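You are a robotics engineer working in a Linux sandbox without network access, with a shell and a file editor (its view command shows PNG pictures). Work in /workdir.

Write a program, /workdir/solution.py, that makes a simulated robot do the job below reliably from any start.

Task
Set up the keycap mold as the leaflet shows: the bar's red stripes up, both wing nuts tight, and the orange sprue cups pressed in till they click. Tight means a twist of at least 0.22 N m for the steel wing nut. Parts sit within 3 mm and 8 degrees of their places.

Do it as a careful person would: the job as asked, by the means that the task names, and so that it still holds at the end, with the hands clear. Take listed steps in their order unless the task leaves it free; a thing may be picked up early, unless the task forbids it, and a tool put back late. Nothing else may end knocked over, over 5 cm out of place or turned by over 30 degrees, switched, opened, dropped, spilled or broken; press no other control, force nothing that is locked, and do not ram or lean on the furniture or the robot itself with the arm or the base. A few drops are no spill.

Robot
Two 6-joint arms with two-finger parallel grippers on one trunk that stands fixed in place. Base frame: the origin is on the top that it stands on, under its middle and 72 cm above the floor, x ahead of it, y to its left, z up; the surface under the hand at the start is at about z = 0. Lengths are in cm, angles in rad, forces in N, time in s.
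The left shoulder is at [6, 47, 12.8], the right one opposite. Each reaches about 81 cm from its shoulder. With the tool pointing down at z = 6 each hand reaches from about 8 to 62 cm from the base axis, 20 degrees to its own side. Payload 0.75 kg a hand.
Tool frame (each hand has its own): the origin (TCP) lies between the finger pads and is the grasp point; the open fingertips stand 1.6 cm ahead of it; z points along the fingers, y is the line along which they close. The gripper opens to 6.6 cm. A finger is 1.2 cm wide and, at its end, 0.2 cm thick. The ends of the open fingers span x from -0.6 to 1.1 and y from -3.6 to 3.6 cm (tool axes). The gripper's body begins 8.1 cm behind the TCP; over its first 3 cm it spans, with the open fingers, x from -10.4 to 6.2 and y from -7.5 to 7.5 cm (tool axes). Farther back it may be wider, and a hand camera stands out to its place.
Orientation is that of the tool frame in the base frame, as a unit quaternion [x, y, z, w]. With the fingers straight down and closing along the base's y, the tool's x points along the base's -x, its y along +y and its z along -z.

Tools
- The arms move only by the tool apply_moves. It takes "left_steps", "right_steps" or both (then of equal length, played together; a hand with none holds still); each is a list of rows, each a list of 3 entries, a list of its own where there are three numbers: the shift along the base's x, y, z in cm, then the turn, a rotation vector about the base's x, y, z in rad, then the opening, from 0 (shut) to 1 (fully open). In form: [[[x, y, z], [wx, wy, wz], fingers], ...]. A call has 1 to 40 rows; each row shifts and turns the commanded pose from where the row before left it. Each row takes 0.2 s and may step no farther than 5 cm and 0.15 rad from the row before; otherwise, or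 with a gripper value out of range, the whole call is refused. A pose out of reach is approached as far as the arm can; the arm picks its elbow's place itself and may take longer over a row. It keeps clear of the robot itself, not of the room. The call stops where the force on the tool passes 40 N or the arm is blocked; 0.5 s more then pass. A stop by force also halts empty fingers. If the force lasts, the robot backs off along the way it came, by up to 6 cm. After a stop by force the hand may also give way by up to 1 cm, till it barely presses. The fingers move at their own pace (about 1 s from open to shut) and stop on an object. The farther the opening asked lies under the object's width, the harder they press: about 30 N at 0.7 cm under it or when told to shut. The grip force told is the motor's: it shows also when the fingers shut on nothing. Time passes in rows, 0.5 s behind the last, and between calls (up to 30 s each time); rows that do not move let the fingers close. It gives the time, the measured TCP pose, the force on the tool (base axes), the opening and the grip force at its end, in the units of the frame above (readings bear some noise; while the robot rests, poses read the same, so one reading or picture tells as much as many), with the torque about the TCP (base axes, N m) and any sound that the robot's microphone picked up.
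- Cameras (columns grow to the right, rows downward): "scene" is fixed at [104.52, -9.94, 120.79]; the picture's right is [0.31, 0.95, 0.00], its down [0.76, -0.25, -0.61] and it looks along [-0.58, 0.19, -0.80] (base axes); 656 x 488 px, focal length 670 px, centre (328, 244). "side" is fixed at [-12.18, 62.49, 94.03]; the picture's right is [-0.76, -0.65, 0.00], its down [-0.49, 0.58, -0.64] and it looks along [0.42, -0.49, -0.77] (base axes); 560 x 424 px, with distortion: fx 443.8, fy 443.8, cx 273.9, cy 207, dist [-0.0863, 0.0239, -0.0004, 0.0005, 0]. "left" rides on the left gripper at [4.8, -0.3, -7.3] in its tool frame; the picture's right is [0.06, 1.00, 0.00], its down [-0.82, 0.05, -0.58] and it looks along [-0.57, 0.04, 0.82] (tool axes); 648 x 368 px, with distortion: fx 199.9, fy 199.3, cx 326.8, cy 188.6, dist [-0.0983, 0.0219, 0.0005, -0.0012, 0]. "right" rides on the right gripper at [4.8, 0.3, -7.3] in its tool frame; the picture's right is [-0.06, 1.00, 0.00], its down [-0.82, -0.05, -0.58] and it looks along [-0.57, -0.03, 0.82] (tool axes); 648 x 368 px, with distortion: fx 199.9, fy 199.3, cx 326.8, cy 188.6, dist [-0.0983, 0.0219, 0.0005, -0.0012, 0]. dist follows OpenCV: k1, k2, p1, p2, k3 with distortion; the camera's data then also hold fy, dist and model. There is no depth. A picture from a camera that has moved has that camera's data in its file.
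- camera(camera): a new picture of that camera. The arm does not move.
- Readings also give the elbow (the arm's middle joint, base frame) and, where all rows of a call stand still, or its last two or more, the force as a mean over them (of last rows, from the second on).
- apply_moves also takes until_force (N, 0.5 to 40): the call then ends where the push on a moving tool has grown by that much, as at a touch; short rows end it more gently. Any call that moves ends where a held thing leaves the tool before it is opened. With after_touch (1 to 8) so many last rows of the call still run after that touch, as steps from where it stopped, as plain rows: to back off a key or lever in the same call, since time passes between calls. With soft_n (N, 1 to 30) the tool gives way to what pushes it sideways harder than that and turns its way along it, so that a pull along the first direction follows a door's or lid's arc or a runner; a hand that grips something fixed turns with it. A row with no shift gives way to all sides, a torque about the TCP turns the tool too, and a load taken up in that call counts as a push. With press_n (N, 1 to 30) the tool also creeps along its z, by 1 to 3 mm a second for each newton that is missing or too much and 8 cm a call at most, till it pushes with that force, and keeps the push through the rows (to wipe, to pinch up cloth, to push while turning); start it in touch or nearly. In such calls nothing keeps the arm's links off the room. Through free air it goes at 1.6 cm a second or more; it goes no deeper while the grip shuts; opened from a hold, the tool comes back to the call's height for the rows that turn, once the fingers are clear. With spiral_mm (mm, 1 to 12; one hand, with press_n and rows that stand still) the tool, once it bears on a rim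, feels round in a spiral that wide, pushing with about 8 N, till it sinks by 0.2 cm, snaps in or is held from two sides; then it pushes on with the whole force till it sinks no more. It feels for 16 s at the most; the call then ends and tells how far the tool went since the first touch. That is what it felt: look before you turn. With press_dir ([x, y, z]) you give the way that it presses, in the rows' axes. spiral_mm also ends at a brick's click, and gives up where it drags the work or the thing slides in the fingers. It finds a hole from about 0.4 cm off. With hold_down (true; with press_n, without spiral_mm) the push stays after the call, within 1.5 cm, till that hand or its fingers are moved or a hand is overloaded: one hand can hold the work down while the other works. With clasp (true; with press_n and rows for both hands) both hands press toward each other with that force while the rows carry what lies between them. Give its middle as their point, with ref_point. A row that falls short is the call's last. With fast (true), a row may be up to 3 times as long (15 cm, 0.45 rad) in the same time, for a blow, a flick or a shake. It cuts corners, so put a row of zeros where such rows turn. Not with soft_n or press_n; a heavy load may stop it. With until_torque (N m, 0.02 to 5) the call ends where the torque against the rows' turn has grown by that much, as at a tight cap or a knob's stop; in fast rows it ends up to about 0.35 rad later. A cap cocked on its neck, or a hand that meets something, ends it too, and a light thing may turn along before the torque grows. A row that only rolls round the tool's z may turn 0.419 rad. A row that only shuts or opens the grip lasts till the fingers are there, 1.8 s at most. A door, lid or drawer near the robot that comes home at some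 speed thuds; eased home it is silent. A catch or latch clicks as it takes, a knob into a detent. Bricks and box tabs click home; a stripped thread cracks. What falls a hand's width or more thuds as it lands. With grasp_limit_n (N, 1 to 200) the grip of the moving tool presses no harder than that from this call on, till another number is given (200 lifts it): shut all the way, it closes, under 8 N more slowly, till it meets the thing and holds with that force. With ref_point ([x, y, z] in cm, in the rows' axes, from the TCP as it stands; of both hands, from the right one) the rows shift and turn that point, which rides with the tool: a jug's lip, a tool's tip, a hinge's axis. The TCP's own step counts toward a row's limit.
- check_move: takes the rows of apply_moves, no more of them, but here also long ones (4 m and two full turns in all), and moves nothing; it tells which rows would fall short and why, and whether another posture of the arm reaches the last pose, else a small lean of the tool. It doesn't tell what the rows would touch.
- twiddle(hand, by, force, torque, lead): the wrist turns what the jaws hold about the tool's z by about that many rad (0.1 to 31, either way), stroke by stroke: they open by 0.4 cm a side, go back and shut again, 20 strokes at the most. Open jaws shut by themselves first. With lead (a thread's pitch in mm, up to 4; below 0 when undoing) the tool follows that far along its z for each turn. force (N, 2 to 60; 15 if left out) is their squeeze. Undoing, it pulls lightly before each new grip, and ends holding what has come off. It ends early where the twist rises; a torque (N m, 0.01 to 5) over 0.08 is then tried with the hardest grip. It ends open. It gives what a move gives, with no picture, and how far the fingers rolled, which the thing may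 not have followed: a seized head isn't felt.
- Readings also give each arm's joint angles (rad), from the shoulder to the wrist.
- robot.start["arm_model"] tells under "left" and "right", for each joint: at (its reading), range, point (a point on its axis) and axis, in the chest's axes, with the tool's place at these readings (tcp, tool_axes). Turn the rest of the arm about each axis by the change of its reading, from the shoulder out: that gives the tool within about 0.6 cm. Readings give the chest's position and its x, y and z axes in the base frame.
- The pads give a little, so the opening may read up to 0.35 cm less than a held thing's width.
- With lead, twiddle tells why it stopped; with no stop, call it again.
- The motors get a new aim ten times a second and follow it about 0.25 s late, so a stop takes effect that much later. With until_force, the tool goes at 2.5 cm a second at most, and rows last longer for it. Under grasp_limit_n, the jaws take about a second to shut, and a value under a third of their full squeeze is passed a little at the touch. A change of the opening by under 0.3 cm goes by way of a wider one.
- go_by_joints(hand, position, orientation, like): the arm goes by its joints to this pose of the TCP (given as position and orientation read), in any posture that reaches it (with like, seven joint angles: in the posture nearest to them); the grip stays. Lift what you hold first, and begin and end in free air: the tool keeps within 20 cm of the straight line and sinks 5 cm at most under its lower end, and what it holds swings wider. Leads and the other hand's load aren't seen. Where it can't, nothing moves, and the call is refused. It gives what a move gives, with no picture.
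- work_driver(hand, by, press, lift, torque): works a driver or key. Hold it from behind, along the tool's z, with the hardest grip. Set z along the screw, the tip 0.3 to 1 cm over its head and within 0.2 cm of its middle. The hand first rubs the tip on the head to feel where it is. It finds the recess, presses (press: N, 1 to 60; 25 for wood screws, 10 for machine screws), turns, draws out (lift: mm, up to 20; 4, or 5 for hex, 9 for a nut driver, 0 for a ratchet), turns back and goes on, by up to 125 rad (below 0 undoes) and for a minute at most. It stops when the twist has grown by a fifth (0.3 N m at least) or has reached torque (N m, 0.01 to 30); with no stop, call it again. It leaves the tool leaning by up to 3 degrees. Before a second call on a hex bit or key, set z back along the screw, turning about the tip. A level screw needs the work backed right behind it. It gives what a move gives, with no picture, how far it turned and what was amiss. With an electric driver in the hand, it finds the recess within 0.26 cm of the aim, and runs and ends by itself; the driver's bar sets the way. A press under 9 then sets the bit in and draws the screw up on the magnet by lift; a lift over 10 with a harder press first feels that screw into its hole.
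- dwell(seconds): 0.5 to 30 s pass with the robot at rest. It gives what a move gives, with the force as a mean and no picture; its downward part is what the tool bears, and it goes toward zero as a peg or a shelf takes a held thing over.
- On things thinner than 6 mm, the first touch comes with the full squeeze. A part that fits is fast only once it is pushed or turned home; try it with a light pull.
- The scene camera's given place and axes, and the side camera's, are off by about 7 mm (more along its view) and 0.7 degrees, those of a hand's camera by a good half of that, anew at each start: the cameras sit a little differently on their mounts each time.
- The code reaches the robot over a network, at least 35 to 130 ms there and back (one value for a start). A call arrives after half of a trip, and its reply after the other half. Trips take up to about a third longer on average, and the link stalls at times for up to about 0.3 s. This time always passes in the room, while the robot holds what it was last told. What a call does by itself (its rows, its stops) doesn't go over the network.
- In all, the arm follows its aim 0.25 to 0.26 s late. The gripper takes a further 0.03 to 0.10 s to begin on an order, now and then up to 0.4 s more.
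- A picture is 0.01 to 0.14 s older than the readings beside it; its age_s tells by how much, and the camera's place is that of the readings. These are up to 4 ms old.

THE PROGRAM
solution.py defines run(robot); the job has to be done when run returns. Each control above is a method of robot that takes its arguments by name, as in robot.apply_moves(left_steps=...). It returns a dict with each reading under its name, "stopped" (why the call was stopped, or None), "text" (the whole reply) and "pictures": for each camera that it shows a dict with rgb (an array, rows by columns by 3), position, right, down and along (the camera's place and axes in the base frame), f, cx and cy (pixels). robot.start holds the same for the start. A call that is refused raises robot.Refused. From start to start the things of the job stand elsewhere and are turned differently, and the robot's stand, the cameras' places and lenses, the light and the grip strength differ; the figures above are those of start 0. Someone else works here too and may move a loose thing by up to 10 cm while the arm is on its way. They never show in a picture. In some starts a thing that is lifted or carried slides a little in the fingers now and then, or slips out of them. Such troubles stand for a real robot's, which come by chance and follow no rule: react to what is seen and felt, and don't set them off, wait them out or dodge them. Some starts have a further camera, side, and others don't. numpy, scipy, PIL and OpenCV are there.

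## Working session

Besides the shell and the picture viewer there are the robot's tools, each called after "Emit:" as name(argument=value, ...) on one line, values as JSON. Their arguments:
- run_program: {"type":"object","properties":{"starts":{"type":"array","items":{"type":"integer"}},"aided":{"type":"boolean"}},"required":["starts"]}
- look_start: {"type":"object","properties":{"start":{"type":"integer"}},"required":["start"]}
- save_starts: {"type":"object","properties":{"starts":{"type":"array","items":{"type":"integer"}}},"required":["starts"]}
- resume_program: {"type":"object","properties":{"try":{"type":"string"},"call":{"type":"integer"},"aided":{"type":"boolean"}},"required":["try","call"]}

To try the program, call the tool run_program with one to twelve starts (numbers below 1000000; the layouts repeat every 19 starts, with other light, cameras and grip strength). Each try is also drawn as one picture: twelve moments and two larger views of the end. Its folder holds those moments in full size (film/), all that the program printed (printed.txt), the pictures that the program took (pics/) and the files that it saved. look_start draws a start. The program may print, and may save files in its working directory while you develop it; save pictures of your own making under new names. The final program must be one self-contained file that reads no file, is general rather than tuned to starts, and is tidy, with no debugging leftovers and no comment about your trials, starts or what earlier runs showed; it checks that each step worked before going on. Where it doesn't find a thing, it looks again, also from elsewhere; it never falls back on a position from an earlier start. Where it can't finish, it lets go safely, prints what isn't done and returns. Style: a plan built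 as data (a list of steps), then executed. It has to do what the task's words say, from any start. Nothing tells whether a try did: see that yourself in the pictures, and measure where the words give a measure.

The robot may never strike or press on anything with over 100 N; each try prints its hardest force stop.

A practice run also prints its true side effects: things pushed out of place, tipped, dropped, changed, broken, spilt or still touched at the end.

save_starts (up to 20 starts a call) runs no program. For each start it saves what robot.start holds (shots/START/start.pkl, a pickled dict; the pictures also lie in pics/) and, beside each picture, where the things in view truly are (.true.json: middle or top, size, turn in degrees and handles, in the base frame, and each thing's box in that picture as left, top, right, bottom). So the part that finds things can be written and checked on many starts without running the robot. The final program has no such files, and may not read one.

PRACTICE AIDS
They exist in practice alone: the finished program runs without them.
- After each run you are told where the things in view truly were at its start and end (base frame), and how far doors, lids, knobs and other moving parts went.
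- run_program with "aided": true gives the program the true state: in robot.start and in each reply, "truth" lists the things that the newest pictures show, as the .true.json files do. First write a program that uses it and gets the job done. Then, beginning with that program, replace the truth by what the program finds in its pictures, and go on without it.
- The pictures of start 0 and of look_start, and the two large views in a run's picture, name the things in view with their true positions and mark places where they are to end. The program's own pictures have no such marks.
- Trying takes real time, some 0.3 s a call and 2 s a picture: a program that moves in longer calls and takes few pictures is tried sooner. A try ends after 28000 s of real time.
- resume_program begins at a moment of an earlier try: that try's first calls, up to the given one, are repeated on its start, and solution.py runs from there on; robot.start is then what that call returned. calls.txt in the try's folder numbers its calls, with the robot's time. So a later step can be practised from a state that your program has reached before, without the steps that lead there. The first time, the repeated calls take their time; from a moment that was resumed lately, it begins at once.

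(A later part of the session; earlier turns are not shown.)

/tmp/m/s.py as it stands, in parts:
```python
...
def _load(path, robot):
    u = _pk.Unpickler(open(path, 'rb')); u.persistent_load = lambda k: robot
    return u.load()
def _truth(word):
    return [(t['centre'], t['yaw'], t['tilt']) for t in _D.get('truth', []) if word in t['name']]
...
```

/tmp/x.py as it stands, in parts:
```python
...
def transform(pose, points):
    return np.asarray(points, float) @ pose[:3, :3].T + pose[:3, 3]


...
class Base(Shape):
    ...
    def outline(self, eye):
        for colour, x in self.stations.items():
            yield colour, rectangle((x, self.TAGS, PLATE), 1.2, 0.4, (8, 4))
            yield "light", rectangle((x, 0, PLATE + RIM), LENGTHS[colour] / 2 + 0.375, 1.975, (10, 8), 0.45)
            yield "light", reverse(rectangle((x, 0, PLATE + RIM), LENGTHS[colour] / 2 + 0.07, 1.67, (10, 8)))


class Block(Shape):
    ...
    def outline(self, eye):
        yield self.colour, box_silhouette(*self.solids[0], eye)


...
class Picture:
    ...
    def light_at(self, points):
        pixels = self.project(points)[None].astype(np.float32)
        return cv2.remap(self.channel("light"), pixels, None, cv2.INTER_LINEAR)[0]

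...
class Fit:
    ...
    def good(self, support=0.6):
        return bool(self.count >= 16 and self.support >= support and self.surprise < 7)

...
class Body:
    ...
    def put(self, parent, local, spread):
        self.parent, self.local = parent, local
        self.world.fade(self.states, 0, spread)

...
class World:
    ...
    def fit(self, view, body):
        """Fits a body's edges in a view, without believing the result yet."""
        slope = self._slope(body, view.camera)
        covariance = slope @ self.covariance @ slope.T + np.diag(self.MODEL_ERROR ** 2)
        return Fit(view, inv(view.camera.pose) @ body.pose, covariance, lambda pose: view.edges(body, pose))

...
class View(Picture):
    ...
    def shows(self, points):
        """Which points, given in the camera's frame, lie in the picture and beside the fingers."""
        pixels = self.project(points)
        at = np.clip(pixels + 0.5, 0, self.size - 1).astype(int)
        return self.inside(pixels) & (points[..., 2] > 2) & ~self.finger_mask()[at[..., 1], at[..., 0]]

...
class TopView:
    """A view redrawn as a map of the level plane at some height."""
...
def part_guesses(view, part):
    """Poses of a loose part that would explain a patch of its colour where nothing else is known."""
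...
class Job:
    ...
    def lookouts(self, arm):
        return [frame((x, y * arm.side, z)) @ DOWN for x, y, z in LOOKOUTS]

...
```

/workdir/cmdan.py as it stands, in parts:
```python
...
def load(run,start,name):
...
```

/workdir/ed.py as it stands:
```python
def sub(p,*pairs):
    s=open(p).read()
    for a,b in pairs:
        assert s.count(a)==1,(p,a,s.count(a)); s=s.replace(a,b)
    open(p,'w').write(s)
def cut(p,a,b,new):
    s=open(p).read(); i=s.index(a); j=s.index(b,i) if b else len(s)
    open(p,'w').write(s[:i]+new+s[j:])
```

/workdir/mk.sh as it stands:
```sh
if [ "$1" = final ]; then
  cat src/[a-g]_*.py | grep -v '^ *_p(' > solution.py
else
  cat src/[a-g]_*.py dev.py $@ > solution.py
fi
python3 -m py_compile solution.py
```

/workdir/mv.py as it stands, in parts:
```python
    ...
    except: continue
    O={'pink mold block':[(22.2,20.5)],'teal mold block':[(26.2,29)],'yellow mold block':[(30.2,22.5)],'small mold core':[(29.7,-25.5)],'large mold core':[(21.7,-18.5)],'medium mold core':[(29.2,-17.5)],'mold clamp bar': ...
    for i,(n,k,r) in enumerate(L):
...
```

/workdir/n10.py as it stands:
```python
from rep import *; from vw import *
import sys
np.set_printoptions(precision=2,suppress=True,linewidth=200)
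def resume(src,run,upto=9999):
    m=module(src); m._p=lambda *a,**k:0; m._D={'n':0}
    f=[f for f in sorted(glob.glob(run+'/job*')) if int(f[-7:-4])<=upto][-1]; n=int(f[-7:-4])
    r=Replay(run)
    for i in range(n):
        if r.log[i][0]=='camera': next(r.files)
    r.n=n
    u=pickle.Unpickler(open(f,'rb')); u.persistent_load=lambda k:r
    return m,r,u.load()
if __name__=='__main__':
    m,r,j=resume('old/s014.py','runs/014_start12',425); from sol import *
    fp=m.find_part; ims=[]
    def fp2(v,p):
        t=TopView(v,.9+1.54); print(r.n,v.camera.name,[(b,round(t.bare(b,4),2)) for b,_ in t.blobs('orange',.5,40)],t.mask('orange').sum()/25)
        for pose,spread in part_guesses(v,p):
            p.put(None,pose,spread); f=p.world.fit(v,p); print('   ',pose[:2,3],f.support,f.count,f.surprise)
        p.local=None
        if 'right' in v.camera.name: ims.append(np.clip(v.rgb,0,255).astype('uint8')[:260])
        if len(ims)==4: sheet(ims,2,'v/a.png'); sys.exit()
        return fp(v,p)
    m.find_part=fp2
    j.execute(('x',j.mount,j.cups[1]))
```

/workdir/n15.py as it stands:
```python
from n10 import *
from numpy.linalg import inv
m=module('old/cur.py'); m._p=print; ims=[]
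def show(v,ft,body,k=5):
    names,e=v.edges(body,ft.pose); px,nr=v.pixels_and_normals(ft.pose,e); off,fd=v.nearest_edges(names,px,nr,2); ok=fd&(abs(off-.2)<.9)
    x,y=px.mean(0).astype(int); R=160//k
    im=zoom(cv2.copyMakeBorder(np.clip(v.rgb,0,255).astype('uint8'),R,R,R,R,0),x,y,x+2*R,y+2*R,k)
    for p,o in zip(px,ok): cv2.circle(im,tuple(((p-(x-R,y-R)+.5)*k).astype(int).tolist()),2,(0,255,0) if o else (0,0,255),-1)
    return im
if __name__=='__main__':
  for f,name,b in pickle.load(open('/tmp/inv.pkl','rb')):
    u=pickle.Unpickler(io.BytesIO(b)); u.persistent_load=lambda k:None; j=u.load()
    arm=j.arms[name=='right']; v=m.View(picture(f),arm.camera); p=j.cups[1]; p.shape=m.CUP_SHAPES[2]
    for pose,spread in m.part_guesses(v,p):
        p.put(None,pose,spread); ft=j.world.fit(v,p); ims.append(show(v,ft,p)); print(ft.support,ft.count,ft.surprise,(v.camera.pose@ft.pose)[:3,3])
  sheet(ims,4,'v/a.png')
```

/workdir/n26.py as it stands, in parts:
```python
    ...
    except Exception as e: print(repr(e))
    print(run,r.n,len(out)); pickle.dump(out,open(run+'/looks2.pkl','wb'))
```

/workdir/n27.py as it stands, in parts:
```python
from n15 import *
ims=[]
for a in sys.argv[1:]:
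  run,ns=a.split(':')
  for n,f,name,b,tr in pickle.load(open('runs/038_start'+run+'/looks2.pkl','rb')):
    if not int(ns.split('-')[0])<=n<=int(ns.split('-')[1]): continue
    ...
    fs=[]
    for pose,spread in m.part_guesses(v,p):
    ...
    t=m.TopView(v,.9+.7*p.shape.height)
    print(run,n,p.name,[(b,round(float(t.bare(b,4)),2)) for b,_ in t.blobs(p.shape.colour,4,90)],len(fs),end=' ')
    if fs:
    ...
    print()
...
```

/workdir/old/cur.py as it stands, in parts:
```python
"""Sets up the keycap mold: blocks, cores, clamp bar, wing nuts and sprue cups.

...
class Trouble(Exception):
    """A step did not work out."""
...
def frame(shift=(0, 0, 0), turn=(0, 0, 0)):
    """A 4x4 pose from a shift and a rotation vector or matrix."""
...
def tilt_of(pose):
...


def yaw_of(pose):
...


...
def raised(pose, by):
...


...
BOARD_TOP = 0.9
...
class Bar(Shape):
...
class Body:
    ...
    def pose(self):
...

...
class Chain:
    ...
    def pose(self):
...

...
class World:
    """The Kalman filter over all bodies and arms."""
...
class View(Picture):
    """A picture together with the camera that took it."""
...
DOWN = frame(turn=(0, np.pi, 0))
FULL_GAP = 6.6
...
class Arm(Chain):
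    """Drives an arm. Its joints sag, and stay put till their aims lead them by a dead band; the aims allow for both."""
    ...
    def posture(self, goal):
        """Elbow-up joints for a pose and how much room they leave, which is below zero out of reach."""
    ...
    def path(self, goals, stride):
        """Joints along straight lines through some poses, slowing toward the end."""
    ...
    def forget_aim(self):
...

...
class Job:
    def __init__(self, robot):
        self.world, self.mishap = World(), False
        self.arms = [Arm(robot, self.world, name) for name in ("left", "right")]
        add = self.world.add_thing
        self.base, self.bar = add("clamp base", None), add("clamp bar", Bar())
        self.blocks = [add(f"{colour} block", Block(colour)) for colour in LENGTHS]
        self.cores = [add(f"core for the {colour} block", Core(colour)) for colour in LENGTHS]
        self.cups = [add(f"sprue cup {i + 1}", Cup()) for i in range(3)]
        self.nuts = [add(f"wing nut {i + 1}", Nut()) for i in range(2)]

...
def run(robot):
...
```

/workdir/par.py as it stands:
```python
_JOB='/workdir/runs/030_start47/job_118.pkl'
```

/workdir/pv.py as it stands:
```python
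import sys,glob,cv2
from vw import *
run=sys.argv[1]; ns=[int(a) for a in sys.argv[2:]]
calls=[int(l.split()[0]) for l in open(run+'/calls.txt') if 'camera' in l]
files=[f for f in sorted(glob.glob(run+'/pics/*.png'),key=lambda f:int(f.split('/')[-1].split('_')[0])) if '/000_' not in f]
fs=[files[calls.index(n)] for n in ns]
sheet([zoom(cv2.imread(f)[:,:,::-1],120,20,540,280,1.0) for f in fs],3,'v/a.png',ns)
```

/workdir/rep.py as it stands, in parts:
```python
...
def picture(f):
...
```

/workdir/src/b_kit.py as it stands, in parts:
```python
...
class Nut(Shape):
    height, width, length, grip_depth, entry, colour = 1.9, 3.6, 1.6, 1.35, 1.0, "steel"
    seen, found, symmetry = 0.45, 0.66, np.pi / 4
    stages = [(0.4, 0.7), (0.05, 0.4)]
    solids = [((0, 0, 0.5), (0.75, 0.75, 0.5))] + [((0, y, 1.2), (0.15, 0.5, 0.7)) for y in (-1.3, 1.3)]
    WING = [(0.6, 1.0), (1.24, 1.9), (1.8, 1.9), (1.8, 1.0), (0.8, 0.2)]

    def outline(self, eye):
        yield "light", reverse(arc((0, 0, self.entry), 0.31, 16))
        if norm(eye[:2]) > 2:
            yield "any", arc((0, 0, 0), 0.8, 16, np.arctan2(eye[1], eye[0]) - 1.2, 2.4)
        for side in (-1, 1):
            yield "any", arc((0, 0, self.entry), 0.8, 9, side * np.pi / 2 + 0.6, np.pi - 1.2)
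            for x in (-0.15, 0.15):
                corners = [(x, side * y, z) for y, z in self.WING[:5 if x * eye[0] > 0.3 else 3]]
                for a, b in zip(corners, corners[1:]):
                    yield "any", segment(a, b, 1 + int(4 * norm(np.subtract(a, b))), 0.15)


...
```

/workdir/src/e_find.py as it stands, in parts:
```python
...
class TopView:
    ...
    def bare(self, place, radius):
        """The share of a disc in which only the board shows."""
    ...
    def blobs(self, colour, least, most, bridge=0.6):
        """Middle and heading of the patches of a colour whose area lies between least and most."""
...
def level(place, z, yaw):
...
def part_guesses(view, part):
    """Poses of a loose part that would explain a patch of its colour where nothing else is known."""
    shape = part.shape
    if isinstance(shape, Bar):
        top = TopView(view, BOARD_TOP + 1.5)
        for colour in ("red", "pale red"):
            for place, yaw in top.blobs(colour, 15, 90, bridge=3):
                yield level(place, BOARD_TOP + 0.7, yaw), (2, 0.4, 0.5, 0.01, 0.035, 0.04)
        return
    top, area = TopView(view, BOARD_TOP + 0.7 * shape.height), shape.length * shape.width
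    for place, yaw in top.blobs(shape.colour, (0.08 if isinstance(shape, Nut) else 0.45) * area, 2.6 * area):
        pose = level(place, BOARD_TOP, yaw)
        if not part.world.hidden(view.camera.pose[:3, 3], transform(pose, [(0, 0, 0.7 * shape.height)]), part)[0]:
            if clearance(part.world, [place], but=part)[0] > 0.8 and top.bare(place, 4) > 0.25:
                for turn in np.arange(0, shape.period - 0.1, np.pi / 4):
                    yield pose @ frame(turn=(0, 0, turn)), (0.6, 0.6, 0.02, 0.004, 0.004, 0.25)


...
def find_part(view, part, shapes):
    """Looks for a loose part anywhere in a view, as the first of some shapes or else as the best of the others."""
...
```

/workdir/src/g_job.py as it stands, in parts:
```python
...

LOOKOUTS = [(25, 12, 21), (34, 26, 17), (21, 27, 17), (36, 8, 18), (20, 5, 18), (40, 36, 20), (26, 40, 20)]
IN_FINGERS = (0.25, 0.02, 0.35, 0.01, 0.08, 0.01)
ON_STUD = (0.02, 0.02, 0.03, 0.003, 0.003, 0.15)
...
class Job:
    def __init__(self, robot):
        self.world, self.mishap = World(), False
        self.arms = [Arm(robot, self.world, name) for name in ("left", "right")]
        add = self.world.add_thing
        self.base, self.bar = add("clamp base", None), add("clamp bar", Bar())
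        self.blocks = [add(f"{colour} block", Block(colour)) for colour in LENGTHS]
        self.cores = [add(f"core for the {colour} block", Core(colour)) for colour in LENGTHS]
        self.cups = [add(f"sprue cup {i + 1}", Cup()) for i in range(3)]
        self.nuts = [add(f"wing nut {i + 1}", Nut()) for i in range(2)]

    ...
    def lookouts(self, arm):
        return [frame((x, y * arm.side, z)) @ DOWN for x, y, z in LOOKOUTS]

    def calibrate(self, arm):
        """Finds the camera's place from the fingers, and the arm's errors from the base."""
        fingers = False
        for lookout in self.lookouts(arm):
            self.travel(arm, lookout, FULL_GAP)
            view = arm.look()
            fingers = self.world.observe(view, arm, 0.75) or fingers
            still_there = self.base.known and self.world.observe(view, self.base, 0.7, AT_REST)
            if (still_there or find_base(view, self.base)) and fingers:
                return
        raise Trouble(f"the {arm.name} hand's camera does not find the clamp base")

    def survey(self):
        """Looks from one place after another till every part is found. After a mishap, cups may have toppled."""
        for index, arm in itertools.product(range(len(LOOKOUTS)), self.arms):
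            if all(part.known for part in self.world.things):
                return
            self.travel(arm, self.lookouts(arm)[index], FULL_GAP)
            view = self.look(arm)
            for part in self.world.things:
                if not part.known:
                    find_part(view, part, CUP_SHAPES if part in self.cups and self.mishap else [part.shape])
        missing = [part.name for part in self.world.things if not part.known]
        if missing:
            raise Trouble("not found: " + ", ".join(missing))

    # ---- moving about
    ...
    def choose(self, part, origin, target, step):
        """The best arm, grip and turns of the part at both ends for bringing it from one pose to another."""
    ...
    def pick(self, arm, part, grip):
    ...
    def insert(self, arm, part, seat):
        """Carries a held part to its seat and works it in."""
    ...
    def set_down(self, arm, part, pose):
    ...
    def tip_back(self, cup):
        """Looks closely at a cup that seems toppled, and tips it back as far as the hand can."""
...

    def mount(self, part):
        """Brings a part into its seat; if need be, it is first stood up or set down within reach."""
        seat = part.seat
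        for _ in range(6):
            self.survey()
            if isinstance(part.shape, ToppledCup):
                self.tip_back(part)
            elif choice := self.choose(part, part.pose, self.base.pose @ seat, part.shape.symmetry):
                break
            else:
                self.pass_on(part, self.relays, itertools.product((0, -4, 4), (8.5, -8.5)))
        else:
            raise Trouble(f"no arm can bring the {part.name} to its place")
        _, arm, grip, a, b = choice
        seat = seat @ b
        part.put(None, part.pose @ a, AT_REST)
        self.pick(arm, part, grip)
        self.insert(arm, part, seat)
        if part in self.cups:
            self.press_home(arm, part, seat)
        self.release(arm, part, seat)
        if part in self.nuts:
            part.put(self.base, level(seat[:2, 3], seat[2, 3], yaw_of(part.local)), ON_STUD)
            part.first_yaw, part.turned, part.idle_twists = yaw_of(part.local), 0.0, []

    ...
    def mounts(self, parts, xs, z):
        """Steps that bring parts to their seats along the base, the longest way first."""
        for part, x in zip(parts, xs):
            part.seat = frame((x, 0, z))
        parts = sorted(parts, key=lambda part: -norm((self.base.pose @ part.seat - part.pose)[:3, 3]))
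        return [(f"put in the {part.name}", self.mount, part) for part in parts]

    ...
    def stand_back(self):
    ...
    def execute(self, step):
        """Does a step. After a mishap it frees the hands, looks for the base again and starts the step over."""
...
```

```bash
cd /workdir && python3 - <<'E'
from ed import *
sub('src/e_find.py',('top.bare(place, 4) > 0.25:','top.bare(place, 2.5 + shape.length) > 0.15:'))
E
cat src/[a-g]_*.py > old/cur.py; cat > n28.py <<'E'
# all views of the drop experiments in which something is unknown: what does find_part say, against the truth?
from n15 import *
from multiprocessing import Pool
def key(p): return {'pink':'small','teal':'large','yellow':'medium'}[p.name.split()[3]] if 'core' in p.name else p.name.split()[0]+' mold block' if 'block' in p.name else 'nut' if 'nut' in p.name else 'cup' if 'cup' in p.name else 'clamp bar'
def one(run):
  out={}; old=[]
  for n,f,name,b,tr in pickle.load(open(run+'/looks2.pkl','rb')):
    u=pickle.Unpickler(io.BytesIO(b)); u.persistent_load=lambda k:None; j=u.load(); old=(old+tr)[-60:]
    arm=j.arms[name=='right']; v=m.View(picture(f),arm.camera)
    for p in [t for t in j.world.things if not t.known]:
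        m.find_part(v,p,m.CUP_SHAPES if p in j.cups and j.mishap else [p.shape])
        t=[x for x in old if key(p) in x['name']]
        c='.' if not p.known else '+' if any(np.linalg.norm(p.pose[:2,3]-x['centre'][:2])<1.8 for x in t) else 'WRONG%s@%d'%(p.pose[:2,3],n)
        out[p.name]=out.get(p.name,'')+c
  return run[-2:]+' '+' '.join('%s:%s'%(k.replace('core for the ','c').replace(' block','').replace('sprue ','').replace('wing ',''),v) for k,v in out.items())
for l in Pool(2).imap(one,sys.argv[1:]): print(l,flush=True)
E
time OMP_NUM_THREADS=1 python3 n28.py runs/038_*
```

```text
42 clamp bar:++ pink:++ yellow:++++ teal:+++..+....+..+.++..+....+..+. cpink:++ cyellow:+.............. cteal:++ cup 1:...+...+ cup 2:...+...+ cup 3:...+.+ nut 1:..+ nut 2:..+..+
43 clamp bar:++ pink:+............................ yellow:++ teal:+++ cpink:+.............. cyellow:+.............. cteal:++ cup 1:.+.+ cup 2:...+...+ cup 3:...+.+ nut 1:..+ nut 2:..+..+
44 clamp bar:++ pink:++ yellow:++ teal:++ cpink:++.+ cyellow:+.+ cteal:++ cup 1:...+++ cup 2:...+...+ cup 3:...+.+ nut 1:..++ nut 2:..+..+
45 clamp bar:++ pink:+............................ yellow:++ teal:++ cpink:+.............. cyellow:+.............. cteal:++ cup 1:.+.+ cup 2:...+...+ cup 3:...+...+ nut 1:..+ nut 2:..+..+
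46 clamp bar:++ pink:.+....+ yellow:++ teal:++ cpink:+.............. cyellow:+.............. cteal:+.+ cup 1:.+.+ cup 2:...+...+ cup 3:...+.+ nut 1:..+..+ nut 2:..+......+
47 clamp bar:++ pink:++ yellow:+............................ teal:++ cpink:++ cyellow:+.............. cteal:++ cup 1:...+...+ cup 2:...+...+ cup 3:...+.+ nut 1:..+..+ nut 2:..+..+
real	1m38.268s
user	2m59.243s
sys	0m0.963s
```

```bash
cd /workdir && sed -i 's/t.blobs(p.shape.colour,4,90)/t.blobs(p.shape.colour,.4,90) if t.bare(b,4)>.1/' n27.py && python3 n27.py 46:228-243 | cut -c1-250; cat > n29.py <<'E'
# coverage of the board by the lookouts
from n15 import *
n,f,name,b,tr=pickle.load(open('runs/038_start44/looks2.pkl','rb'))[3]
u=pickle.Unpickler(io.BytesIO(b)); u.persistent_load=lambda k:None; j=u.load()
xs=np.arange(12,51,2.); ys=np.arange(-44,47,2.); P=np.array([(x,y,1.5) for x in xs for y in ys]); cnt=np.zeros(len(P),int); best=np.full(len(P),99.)
for arm in j.arms:
    v=m.View(picture(f),arm.camera)
    for L in j.lookouts(arm):
        C=L@arm.camera.local; ok=np.ones(len(P),bool)
        for d in ((1.5,0,0),(-1.5,0,0),(0,1.5,0),(0,-1.5,0)): ok&=v.shows(m.transform(inv(C),P+d))
        dist=np.linalg.norm(P-C[:3,3],axis=1); cnt+=ok&(dist<29); best=np.where(ok,np.minimum(best,dist),best)
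print('   ',''.join('%3d'%y for y in ys))
for x,r in zip(xs,cnt.reshape(len(xs),-1)): print('%3d'%x,''.join('%3d'%c for c in r))
E
python3 n29.py
```

```text
46 230 wing nut 2 [(array([14.94, 39.08]), 0.32), (array([15. , 23.5]), 0.5), (array([15. , 30.8]), 0.49), (array([17.35, 16.78]), 0.43), (array([17.24,  1.36]), 0.15), (array([18.7 , -5.08]), 0.15), (array([20.17,  9.11]), 0.38), (array([ 19.6, -11.
46 232 wing nut 2 [(array([19.23, -0.77]), 0.22), (array([18.55, -9.93]), 0.32), (array([18.72, 17.79]), 0.39), (array([ 21.4 , -26.99]), 0.52), (array([19.07, 12.85]), 0.31), (array([ 19.59, -30.37]), 0.68), (array([21.85, -5.25]), 0.4), (array([ 24
46 234 wing nut 2 [(array([26.85, 21.63]), 0.3), (array([27.57,  3.73]), 0.54), (array([27.43, 14.66]), 0.44), (array([28.48, 17.88]), 0.25), (array([30.52, -6.34]), 0.5), (array([30.68, 11.04]), 0.8), (array([35.01,  1.68]), 0.9), (array([37.89, 30.
46 236 wing nut 2 [(array([ 29.37, -36.02]), 0.5), (array([ 28.57, -18.63]), 0.47), (array([ 29.49, -10.23]), 0.67), (array([28.36, -3.4 ]), 0.42), (array([30.7,  2.2]), 0.48), (array([34.93,  0.23]), 0.89), (array([ 43.48, -27.88]), 0.52)] 8 0.44 86
46 238 wing nut 2 [(array([11.29, 42.55]), 0.41), (array([10.61, 49.62]), 0.17), (array([13.14, 38.41]), 0.45), (array([14.95, 17.36]), 0.25), (array([18.2 ,  0.55]), 0.39), (array([18.83, 12.92]), 0.52), (array([18.89, 17.56]), 0.6), (array([18.9 , 
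46 240 wing nut 2 [(array([ 11.99, -43.02]), 0.19), (array([ 13.6 , -39.43]), 0.19), (array([ 14.35, -33.34]), 0.46), (array([ 14.53, -14.01]), 0.46), (array([18.8 , -3.87]), 0.33), (array([ 18.63, -11.92]), 0.69), (array([ 20.77, -28.39]), 0.53), (a
46 242 wing nut 2 [(array([26.72, 15.24]), 0.34), (array([28.09, -0.12]), 0.47), (array([26.72, 12.26]), 0.46), (array([ 27.71, -14.35]), 0.36), (array([ 27.41, -10.67]), 0.43), (array([ 29.08, -17.06]), 0.49), (array([28.72, 17.37]), 0.34), (array([
    -44-42-40-38-36-34-32-30-28-26-24-22-20-18-16-14-12-10 -8 -6 -4 -2  0  2  4  6  8 10 12 14 16 18 20 22 24 26 28 30 32 34 36 38 40 42 44 46
 12   0  0  0  0  0  0  0  0  0  0  0  0  1  1  0  0  0  0  0  0  0  0  0  0  0  0  0  1  1  1  1  1  1  0  0  0  0  0  0  0  0  0  0  0  1  0
 14   1  1  1  1  1  1  1  1  0  0  0  0  1  1  1  1  1  2  2  2  2  2  2  2  2  2  2  2  2  1  2  2  2  1  1  1  1  1  1  1  1  1  1  1  1  0
 16   1  1  1  1  1  1  1  1  1  1  1  1  2  2  2  2  2  3  2  2  2  2  2  2  2  2  2  3  3  2  2  2  2  1  1  1  1  1  1  1  1  1  1  1  1  0
 18   1  1  1  1  1  1  1  1  1  1  1  2  3  3  3  3  3  4  3  3  3  3  2  3  3  3  3  4  4  3  3  3  3  2  1  1  1  1  1  1  1  1  1  2  2  1
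 20   2  2  2  2  2  2  2  2  2  1  1  2  3  3  3  3  3  4  3  3  3  3  2  3  3  3  3  4  3  3  3  3  3  2  1  1  2  2  2  2  2  2  2  2  2  1
 22   2  2  2  2  2  2  2  2  2  2  1  2  3  3  3  3  3  4  3  3  3  3  2  3  3  3  3  3  3  3  3  3  2  2  1  1  2  2  2  2  2  2  2  2  1  1
 24   1  2  2  2  2  2  2  2  2  1  1  2  2  3  2  2  3  3  3  3  3  3  2  3  2  2  3  3  3  3  3  3  2  1  1  1  2  2  2  2  2  2  2  2  1  1
 26   1  2  2  1  1  1  2  2  2  1  1  2  1  1  1  1  2  2  2  2  2  2  2  1  2  2  2  2  2  2  1  1  2  1  1  1  2  2  2  3  2  2  2  2  1  1
 28   2  2  2  2  2  2  3  3  3  2  3  3  3  2  2  2  3  3  3  2  2  1  2  1  1  2  2  3  3  3  3  3  2  3  2  2  2  3  3  2  2  2  2  2  1  1
 30   2  2  2  2  2  3  3  3  2  2  3  3  3  3  3  3  4  4  5  4  3  3  4  4  3  3  4  4  3  3  2  2  2  3  3  2  2  2  3  3  2  2  2  2  1  1
 32   2  2  2  2  2  3  2  2  2  2  3  3  3  2  2  3  3  4  5  3  3  3  3  2  2  2  2  2  2  2  2  2  3  3  3  2  2  2  2  3  2  3  3  3  2  2
 34   2  3  3  3  3  3  3  3  3  3  4  3  2  2  2  2  2  2  2  2  2  2  2  2  2  2  2  2  2  2  2  2  2  2  2  2  2  2  2  2  2  2  3  2  1  1
 36   1  2  2  2  2  2  2  2  2  2  3  3  2  2  2  2  2  2  1  2  2  2  2  2  2  2  2  2  2  2  2  2  2  2  2  2  2  2  2  2  2  2  2  2  1  1
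 38   1  2  2  1  1  2  2  2  2  2  2  2  2  2  1  1  2  2  1  2  2  2  2  2  2  2  2  1  2  2  2  1  2  2  2  2  2  2  2  2  2  2  2  1  1  1
 40   1  1  1  1  1  1  2  2  2  2  2  2  1  0  1  1  1  1  1  1  2  2  2  1  2  2  1  1  1  1  1  1  2  1  2  2  2  2  2  1  1  1  1  1  1  1
 42   1  1  1  1  1  1  2  2  2  2  2  1  1  0  0  1  1  1  1  1  1  1  1  1  1  1  1  1  1  1  0  0  1  1  1  2  2  2  2  1  1  1  1  1  1  1
 44   1  1  1  1  1  2  2  2  2  2  1  1  1  0  0  1  1  1  1  1  1  1  0  1  1  1  1  1  1  1  0  0  1  1  1  1  2  2  2  1  1  1  1  1  1  0
 46   1  1  1  1  1  2  2  2  1  1  1  1  1  1  1  1  1  1  1  1  1  1  0  1  1  1  1  1  1  1  0  0  0  1  1  1  1  2  1  1  1  1  1  1  0  0
 48   0  1  1  1  1  1  1  1  1  1  1  0  0  0  0  0  1  1  1  1  1  0  0  0  0  0  0  0  0  0  0  0  0  0  0  0  0  0  0  0  1  0  0  0  0  0
 50   0  0  0  0  0  0  0  0  0  0  0  0  0  0  0  0  0  0  0  0  0  0  0  0  0  0  0  0  0  0  0  0  0  0  0  0  0  0  0  0  0  0  0  0  0  0
```

View /workdir/v/a.png

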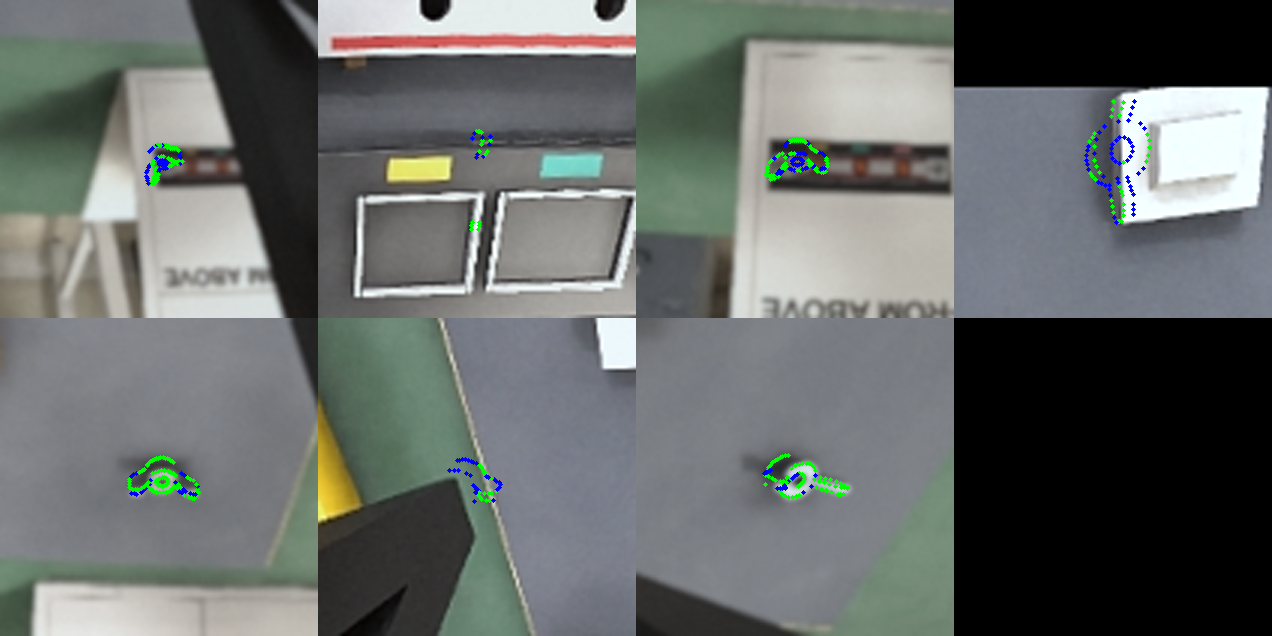

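```bash
cd /workdir && cat > n30.py <<'E'
# nut candidates in all stored views: true ones against false ones
from n15 import *
from multiprocessing import Pool
def one(run):
  res=[]; old=[]; done=set()
  for n,f,name,b,tr in pickle.load(open(run+'/looks2.pkl','rb')):
    u=pickle.Unpickler(io.BytesIO(b)); u.persistent_load=lambda k:None; j=u.load(); old=(old+[t for t in tr if 'nut' in t['name']])[-6:]
    arm=j.arms[name=='right']; k=(name,tuple((arm.pose[:2,3]/3).round()))
    if k in done or arm.pose[2,3]<15: continue
    done.add(k); v=m.View(picture(f),arm.camera); p=j.nuts[1]
    if p not in j.world.things: continue
    for q in j.nuts:
        if not q.parent: q.local=None
    t=m.TopView(v,.9+.7*1.9); best={}
    for pose,spread in m.part_guesses(v,p):
        p.put(None,pose,spread); ft=j.world.fit(v,p); p.local=None
        hole,*hub=v.light_at(m.transform(ft.pose,[(x,0,1) for x in (0,-.55,.55)])); whole=sum(len(e) for _,e in p.shape.outline(inv(ft.pose)[:3,3]))
        true=any(np.linalg.norm(pose[:2,3]-c)<2.5 for c in [x['centre'][:2] for x in old]+[(38.2,24.5),(38.2,31.5)])
        if ft.count<.75*whole or not ft.good(0): continue
        e=(round(float(ft.support),2),true,round(float(hole/min(hub)),2),round(float(t.bare(pose[:2,3],4.1)),2),round(np.linalg.norm(ft.pose[:3,3])),run[-2:],n,tuple(pose[:2,3].round().tolist()))
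        best[e[-1]]=max(best.get(e[-1],e),e)
    res+=best.values()
  return res
R=sum(Pool(2).map(one,sys.argv[1:]),[]); pickle.dump(R,open('/tmp/R.pkl','wb'))
print('TRUE',len([r for r in R if r[1]])); [print(r) for r in sorted(R) if r[1] and (r[0]<.68 or r[2]>.55 or r[3]<.4)]
print('FALSE'); [print(r) for r in sorted(R)[::-1] if not r[1] and r[0]>.5 and r[2]<.9]
E
time OMP_NUM_THREADS=1 python3 n30.py runs/038_*
```

```text
TRUE 52
(0.49, True, 0.94, 0.55, 35, '44', 7, (38.0, 23.0))
(0.66, True, 0.5, 0.91, 26, '46', 10, (38.0, 30.0))
(0.72, True, 0.57, 0.92, 30, '46', 102, (38.0, 23.0))
(0.75, True, 0.6, 0.94, 32, '46', 72, (37.0, 24.0))
(0.79, True, 0.69, 0.88, 33, '46', 72, (37.0, 31.0))
FALSE
(0.78, False, 0.89, 0.22, 38, '42', 10, (58.0, 36.0))
(0.75, False, 0.87, 0.27, 46, '42', 53, (59.0, 36.0))
(0.75, False, 0.82, 0.17, 39, '47', 10, (57.0, 38.0))
(0.69, False, 0.89, 0.2, 40, '45', 124, (53.0, 47.0))
(0.67, False, 0.89, 0.43, 40, '43', 101, (47.0, 36.0))
(0.67, False, 0.85, 0.31, 46, '47', 82, (57.0, 49.0))
(0.66, False, 0.76, 0.48, 28, '43', 12, (44.0, -33.0))
(0.65, False, 0.8, 0.2, 35, '47', 84, (43.0, -28.0))
(0.64, False, 0.84, 0.5, 36, '43', 103, (43.0, -29.0))
(0.64, False, 0.84, 0.38, 38, '42', 8, (43.0, -23.0))
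(0.63, False, 0.88, 0.23, 46, '47', 82, (59.0, 37.0))
(0.63, False, 0.82, 0.56, 28, '47', 80, (43.0, -33.0))
(0.62, False, 0.79, 0.45, 34, '46', 120, (43.0, -31.0))
(0.62, False, 0.71, 0.16, 36, '45', 10, (57.0, 24.0))
(0.6, False, 0.89, 0.24, 36, '46', 114, (58.0, 43.0))
(0.6, False, 0.84, 0.2, 36, '44', 11, (54.0, 32.0))
(0.6, False, 0.83, 0.21, 38, '46', 10, (56.0, 35.0))
(0.6, False, 0.79, 0.3, 28, '45', 122, (46.0, -32.0))
(0.59, False, 0.87, 0.56, 27, '47', 12, (42.0, -27.0))
(0.59, False, 0.87, 0.45, 27, '45', 122, (41.0, -37.0))
(0.59, False, 0.16, 0.41, 41, '43', 108, (37.0, 28.0))
(0.58, False, 0.88, 0.16, 38, '43', 121, (47.0, 45.0))
(0.57, False, 0.86, 0.48, 27, '42', 55, (25.0, -36.0))
(0.57, False, 0.86, 0.46, 31, '43', 10, (47.0, 32.0))
(0.57, False, 0.84, 0.48, 28, '47', 12, (43.0, -31.0))
(0.57, False, 0.79, 0.62, 28, '47', 80, (43.0, -31.0))
(0.57, False, 0.79, 0.48, 28, '43', 123, (29.0, -36.0))
(0.57, False, 0.76, 0.4, 25, '46', 116, (39.0, -37.0))
(0.57, False, 0.74, 0.4, 36, '42', 55, (43.0, -32.0))
(0.56, False, 0.87, 0.49, 33, '45', 6, (29.0, 29.0))
(0.56, False, 0.84, 0.2, 39, '43', 8, (43.0, -27.0))
(0.56, False, 0.67, 0.55, 36, '43', 103, (43.0, -22.0))
(0.55, False, 0.86, 0.47, 35, '42', 40, (44.0, -28.0))
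(0.55, False, 0.85, 0.3, 33, '45', 6, (18.0, -10.0))
(0.55, False, 0.78, 0.47, 28, '47', 80, (44.0, -31.0))
(0.55, False, 0.68, 0.5, 28, '42', 6, (19.0, 13.0))
(0.54, False, 0.86, 0.35, 40, '45', 117, (43.0, -21.0))
(0.54, False, 0.86, 0.33, 34, '47', 6, (18.0, -10.0))
(0.54, False, 0.83, 0.47, 36, '47', 64, (42.0, -29.0))
(0.54, False, 0.75, 0.46, 34, '44', 7, (18.0, -10.0))
(0.53, False, 0.85, 0.49, 36, '47', 64, (42.0, -33.0))
(0.53, False, 0.71, 0.41, 38, '46', 8, (43.0, -25.0))
(0.52, False, 0.88, 0.48, 34, '45', 117, (14.0, -29.0))
(0.52, False, 0.75, 0.58, 37, '43', 8, (43.0, -21.0))
(0.51, False, 0.79, 0.19, 37, '46', 10, (57.0, 32.0))
(0.51, False, 0.57, 0.4, 27, '43', 6, (18.0, 13.0))
real	1m23.708s
user	2m24.434s
sys	0m0.814s
```

```bash
cd /workdir && python3 - <<'E'
from ed import *
sub('src/g_job.py',
('LOOKOUTS = [(25, 12, 21), (34, 26, 17), (21, 27, 17), (36, 8, 18), (20, 5, 18), (40, 36, 20), (26, 40, 20)]\n',
 'LOOKOUTS = [(25, 12, 21), (34, 26, 17), (21, 27, 17), (36, 8, 18), (20, 5, 18), (40, 36, 20), (26, 40, 20),\n            (42, 19, 18)]\n'),
('self.world, self.mishap = World(), False','self.world, self.mishap, self.vain_searches = World(), False, 0'),
('''        return [frame((x, y * arm.side, z)) @ DOWN for x, y, z in LOOKOUTS]
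''','''        """Where a hand looks from; after each search in vain, somewhere else."""
        shift = 4 * np.sin(self.vain_searches * np.array([2, 1, 0]))
        return [frame((x, y * arm.side, z)) @ DOWN for x, y, z in LOOKOUTS + shift]
'''),
('''                return
        raise Trouble(f"the {arm.name} hand's camera''','''                return
        self.vain_searches += 1
        raise Trouble(f"the {arm.name} hand's camera'''),
('''        if missing:
''','''        if missing:
            self.vain_searches += 1
'''))
sub('src/b_kit.py',('seen, found, symmetry = 0.45, 0.66,','seen, found, symmetry = 0.45, 0.64,'))
E
cat src/[a-g]_*.py > old/cur.py; cp old/cur.py old/s039.py; cat > /tmp/t.py <<'E'
import sys; sys.path.insert(0,'/workdir')
from n15 import *
n,f,name,b,tr=pickle.load(open('runs/038_start44/looks2.pkl','rb'))[3]
u=pickle.Unpickler(io.BytesIO(b)); u.persistent_load=lambda k:None; j=u.load()
for k in range(10):
    j.vain_searches=k; print(k,4*np.sin(k*np.array([2,1])),np.array([min(a.posture(j.lookouts(a)[i])[1] for a in j.arms) for i in range(8)]))
E
python3 /tmp/t.py; grep 'STEP put in the clamp bar' runs/037_start5[56]/printed.txt
cat > exp7.py <<'E'
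_PAD=1500
_DROP={'on':None}
_send=Arm.send
def _send2(s,rows,**o):
    if _DROP['on'] and _DROP['on'][0] is s and len(rows)>4:
        k=min(_DROP['on'][1],len(rows)-1); _DROP['on']=None; g=s.gap/FULL_GAP
        rows=[[a,b,c if i<k else (s.shape.gap+0.6)/FULL_GAP] for i,(a,b,c) in enumerate(rows[:k+5])]
        _send(s,rows,**o); s.forget_aim(); _send(s,[[[0,0,0],[0,0,0],g]])
        s.robot.camera(camera='scene'); print('LANDED',_truth('clamp bar'))
        raise Trouble('PRACTICE DROP row %d'%k)
    return _send(s,rows,**o)
Arm.send=_send2
_ins=Job.insert
def _ins2(j,arm,part,seat):
    if _ROWS: _DROP['on']=(arm,_ROWS.pop(0))
    return _ins(j,arm,part,seat)
Job.insert=_ins2
def _run(robot):
    j=_load(_JOB,robot); j.vain_searches=0; globals()['ATTEMPTS']=len(_ROWS)+1
    j.execute(('bar',j.mount,j.bar)); j.stand_back()
E
n=$(grep 'STEP put in the clamp bar' runs/037_start55/printed.txt | awk '{print $NF}'); echo "_JOB='/workdir/runs/037_start55/job_$n.pkl'; _ROWS=[4,5]" > par.py; cat par.py; sh mk.sh exp7.py par.py
```

```text
0 [0. 0.] [0.55 0.73 0.73 0.34 0.59 0.62 0.6  0.56]
1 [3.64 3.37] [0.56 0.72 0.73 0.35 0.62 0.6  0.62 0.5 ]
2 [-3.03  3.64] [0.59 0.74 0.69 0.59 0.65 0.64 0.55 0.64]
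3 [-1.12  0.56] [0.57 0.73 0.73 0.42 0.6  0.63 0.59 0.59]
4 [ 3.96 -3.03] [ 0.49  0.68  0.74 -0.15  0.39  0.58  0.63  0.23]
5 [-2.18 -3.84] [0.52 0.72 0.74 0.19 0.46 0.63 0.6  0.52]
6 [-2.15 -1.12] [0.55 0.73 0.73 0.36 0.58 0.63 0.58 0.58]
7 [3.96 2.63] [0.56 0.71 0.74 0.3  0.61 0.6  0.62 0.46]
8 [-1.15  3.96] [0.59 0.74 0.7  0.57 0.65 0.63 0.57 0.62]
9 [-3.    1.65] [0.58 0.74 0.71 0.54 0.63 0.64 0.56 0.62]
runs/037_start55/printed.txt:== STEP put in the clamp bar call 120
runs/037_start56/printed.txt:== STEP put in the clamp bar call 124
_JOB='/workdir/runs/037_start55/job_120.pkl'; _ROWS=[4,5]
```

Emit:
resume_program(try="037_start55", call=120, aided=true)

```text
start 55: the program ran to its end; ended at 277 s after 88 calls; force stops 0; side effects: none; picture: runs/039_start55/film.png
truly, at the start (base frame, cm): pink mold block middle [22.2, 20.5, 2.0], turned -86.0 degrees; small mold core middle [29.7, -25.5, 1.7], turned -93.0 degrees; teal mold block middle [26.2, 29.0, 2.0], turned -89.0 degrees; large mold core middle [21.7, -18.5, 1.7], turned -89.0 degrees; yellow mold block middle [30.2, 22.5, 2.0], turned -87.0 degrees; medium mold core middle [29.2, -17.5, 1.7], turned -91.0 degrees; mold clamp bar middle [18.7, 1.5, 2.3], turned -90.0 degrees; steel wing nut middle [38.2, 24.5, 1.9], turned -90.0 degrees; steel wing nut middle [38.2, 31.5, 1.9], turned -90.0 degrees; sprue cup middle [38.2, -22.5, 2.0], turned -90.0 degrees; sprue cup middle [38.2, -27.8, 2.0], turned -90.0 degrees; sprue cup middle [38.2, -33.1, 2.0], turned -90.0 degrees; mold clamp base middle [27.2, 1.5, 4.3], turned -90.0 degrees; keycap mold board middle [30.7, 1.5, 1.0], turned -90.0 degrees; yellow tray middle [27.2, -50.5, 1.5], turned -90.0 degrees;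 keycap mold leaflet middle [58.2, 43.5, 13.3], turned -90.0 degrees
truly, at the end (base frame, cm): pink mold block middle [27.2, 7.5, 3.2], turned -90.0 degrees; small mold core middle [27.2, 7.4, 4.5], turned -90.0 degrees; teal mold block middle [27.2, 1.5, 3.2], turned -90.0 degrees; large mold core middle [27.2, 1.4, 4.5], turned -90.0 degrees; yellow mold block middle [27.2, -4.5, 3.2], turned -90.0 degrees; medium mold core middle [27.2, -4.5, 4.5], turned -90.0 degrees; mold clamp bar middle [21.4, 1.2, 2.1], turned -90.0 degrees; steel wing nut middle [38.2, 24.5, 1.9], turned -90.0 degrees; steel wing nut middle [38.2, 31.5, 1.9], turned -90.0 degrees; sprue cup middle [38.2, -22.5, 2.0], turned -90.0 degrees; sprue cup middle [38.2, -27.8, 2.0], turned -90.0 degrees; sprue cup middle [38.2, -33.1, 2.0], turned -90.0 degrees; yellow tray middle [27.2, -50.5, 1.5], turned -90.0 degrees; keycap mold leaflet middle [58.2, 43.5, 13.3], turned -90.0 degrees; mold clamp base middle [27.2, 1.5, 4.3], turned -90.0 degrees; keycap mold board middle [30.7, 1.5, 1.0], turned -90.0 degrees
 [21 t171] look r base:100 spcu1:100 spcu3:100
   [23 t173] look l base:94
   [25 t176] look r base:83
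   [27 t179] look l base:100 copibl:92
   [30 t185] look r base:100 coyebl:100
   [33 t192] look l base:96 copibl:100 cotebl:100
   [36 t198] look r base:96 coyebl:97 cotebl:100
   [39 t204] look l 
   [41 t206] look r 
   [43 t209] look l 
   [45 t212] look r 
   [47 t215] look l winu1:88
   [49 t218] look r spcu1:100
Trying to bar: not found: clamp bar
   [53 t222] look l base:100
   [55 t224] look r base:100
   [57 t227] look l winu1:65 winu2:65
   [59 t229] look r spcu1:100 spcu2:100 spcu3:100
   [61 t232] look l base:96
   [63 t234] look r base:90
   [65 t237] look l 
   [68 t243] look r 
   [70 t246] look l base:98 copibl:100 cotebl:97
   [73 t252] look r base:95 coyebl:100 cotebl:90
   [76 t258] look l 
   [78 t260] look r 
   [80 t263] look l 
   [82 t265] look r 
   [84 t268] look l winu1:86
   [86 t271] look r spcu1:100 spcu3:100
Trying to bar: not found: clamp bar
                                                                                                                                                                                                                                                                                                                                                                                                                                                                                                                                                                                                                                                                                                                                                                                                                                                                                                                                                                                                                                                                                                                                                                                                                                                                                                                                                                                                                                                                                                                                                            real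 204
```

```bash
cd /workdir && grep -h 'LANDED\|DROP\|LOST' runs/039_start55/printed.txt; python3 pv.py runs/039_start55 15 17 33
```

```text
LANDED [([21.4, 1.2, 2.1], -90.0, 34)]
Trying to bar: PRACTICE DROP row 4
   LOST clamp bar from [18.871  1.241  1.92 ] hand [27.399  0.966 10.739] call 9Traceback (most recent call last):
  File "/workdir/pv.py", line 6, in <module>
    fs=[files[calls.index(n)] for n in ns]
              ~~~~~~~~~~~^^^
ValueError: 15 is not in list
```

View /workdir/v/a.png

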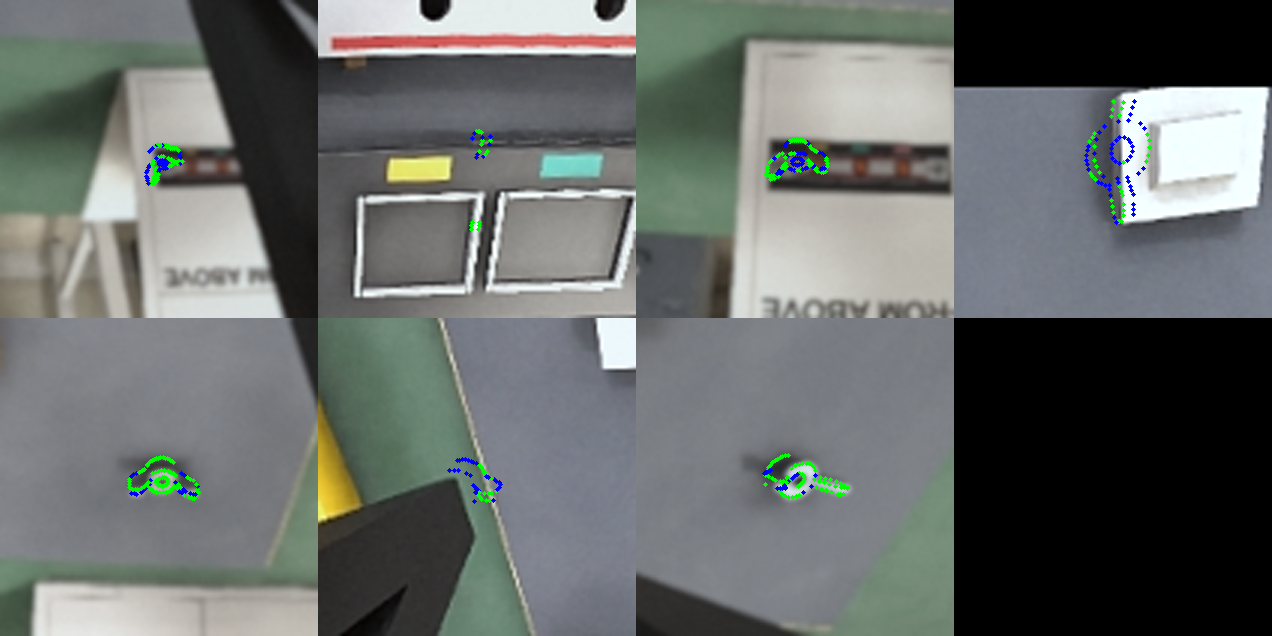

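View /workdir/runs/039_start55/ov_015.jpg

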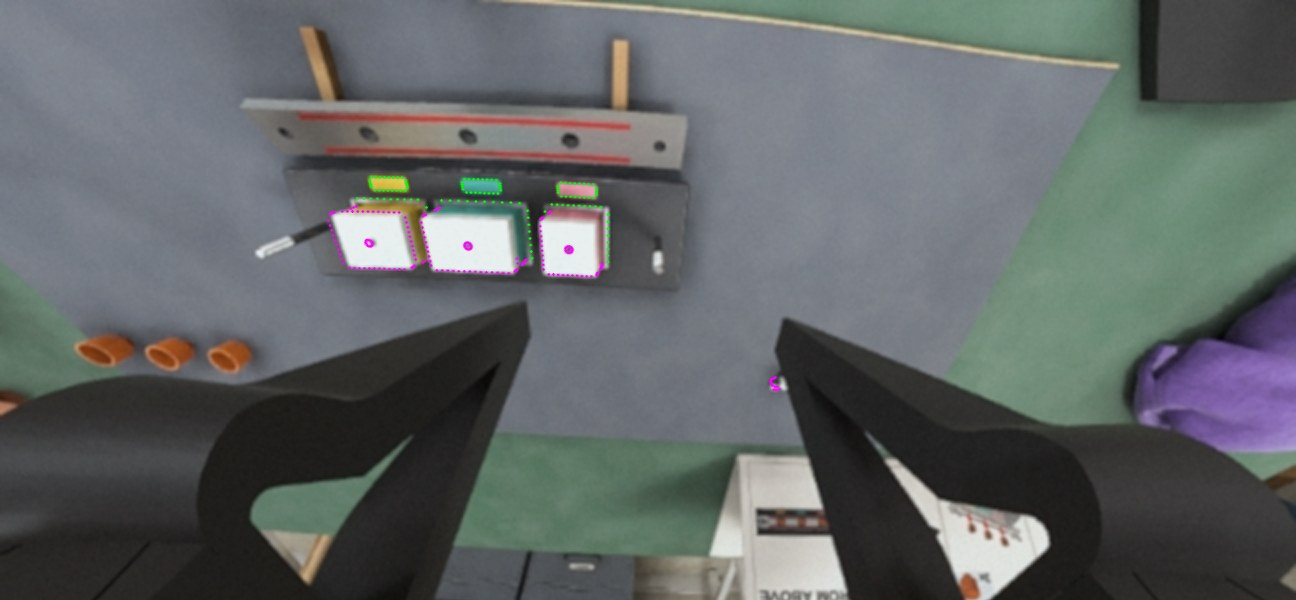

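```bash
cd /workdir && rm -rf old/src039 && cp -r src old/src039 && python3 - <<'E'
from ed import *
sub('src/e_find.py',
('''        for colour in ("red", "pale red"):
            for place, yaw in top.blobs(colour, 15, 90, bridge=3):
                yield level(place, BOARD_TOP + 0.7, yaw), (2, 0.4, 0.5, 0.01, 0.035, 0.04)
''','''        for colour, roll in itertools.product(("red", "pale red"), (0, 0.55, -0.55)):
            for place, yaw in top.blobs(colour, 15, 90, bridge=3):
                pose = level(place, BOARD_TOP + 1.5, yaw) @ frame(turn=(roll, 0, 0)) @ frame((0, 0, -Bar.height))
                yield pose, (2, 0.4, 0.5, 0.1 if roll else 0.02, 0.035, 0.04)
'''))
sub('src/g_job.py',
('''    def mount(self, part):
''','''    def roll_back(self, bar):
        """Pinches a bar that has fallen onto a long edge, and lets it settle flat where it was first found."""
        flat = level(transform(bar.pose, (0, 0, Bar.height / 2)), BOARD_TOP, yaw_of(bar.pose))
        lie, choice = inv(flat) @ bar.pose, self.choose(bar, raised(flat, 3), bar.home, np.pi)
        if not choice:
            raise Trouble(f"no arm can reach the {bar.name}")
        _, arm, grip, a, b = choice
        uphill = frame((0, 0.5 * np.sign(bar.pose[2, 1]), 0.1))  # the lower edge may lie close to the base
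        self.pick(arm, bar, inv(lie) @ uphill @ a @ grip)
        self.set_down(arm, bar, bar.home @ b @ inv(a) @ lie)
        bar.local = None

    def mount(self, part):
'''),
('''                self.tip_back(part)
''','''                self.tip_back(part)
            elif part is self.bar and tilt_of(part.pose) > 0.25:
                self.roll_back(part)
'''),
('part.seat = frame((x, 0, z))','part.home, part.seat = part.pose, frame((x, 0, z))'))
sub('exp7.py',('j.vain_searches=0;','j.vain_searches=0; j.bar.home=j.bar.pose;'))
E
cat >> exp7.py <<'E'
_sv=Job.survey
def _sv2(j):
    _sv(j); print('SURVEY',j.bar.pose[:3,3],np.degrees(tilt_of(j.bar.pose)).round(),_truth('clamp bar'))
Job.survey=_sv2
_PAD=3000
E
cat src/[a-g]_*.py > old/cur.py; cp old/cur.py old/s040.py; sed -i 's/_ROWS=.*/_ROWS=[4,4,4]/' par.py; sh mk.sh exp7.py par.py
```

```text
(no output)
```

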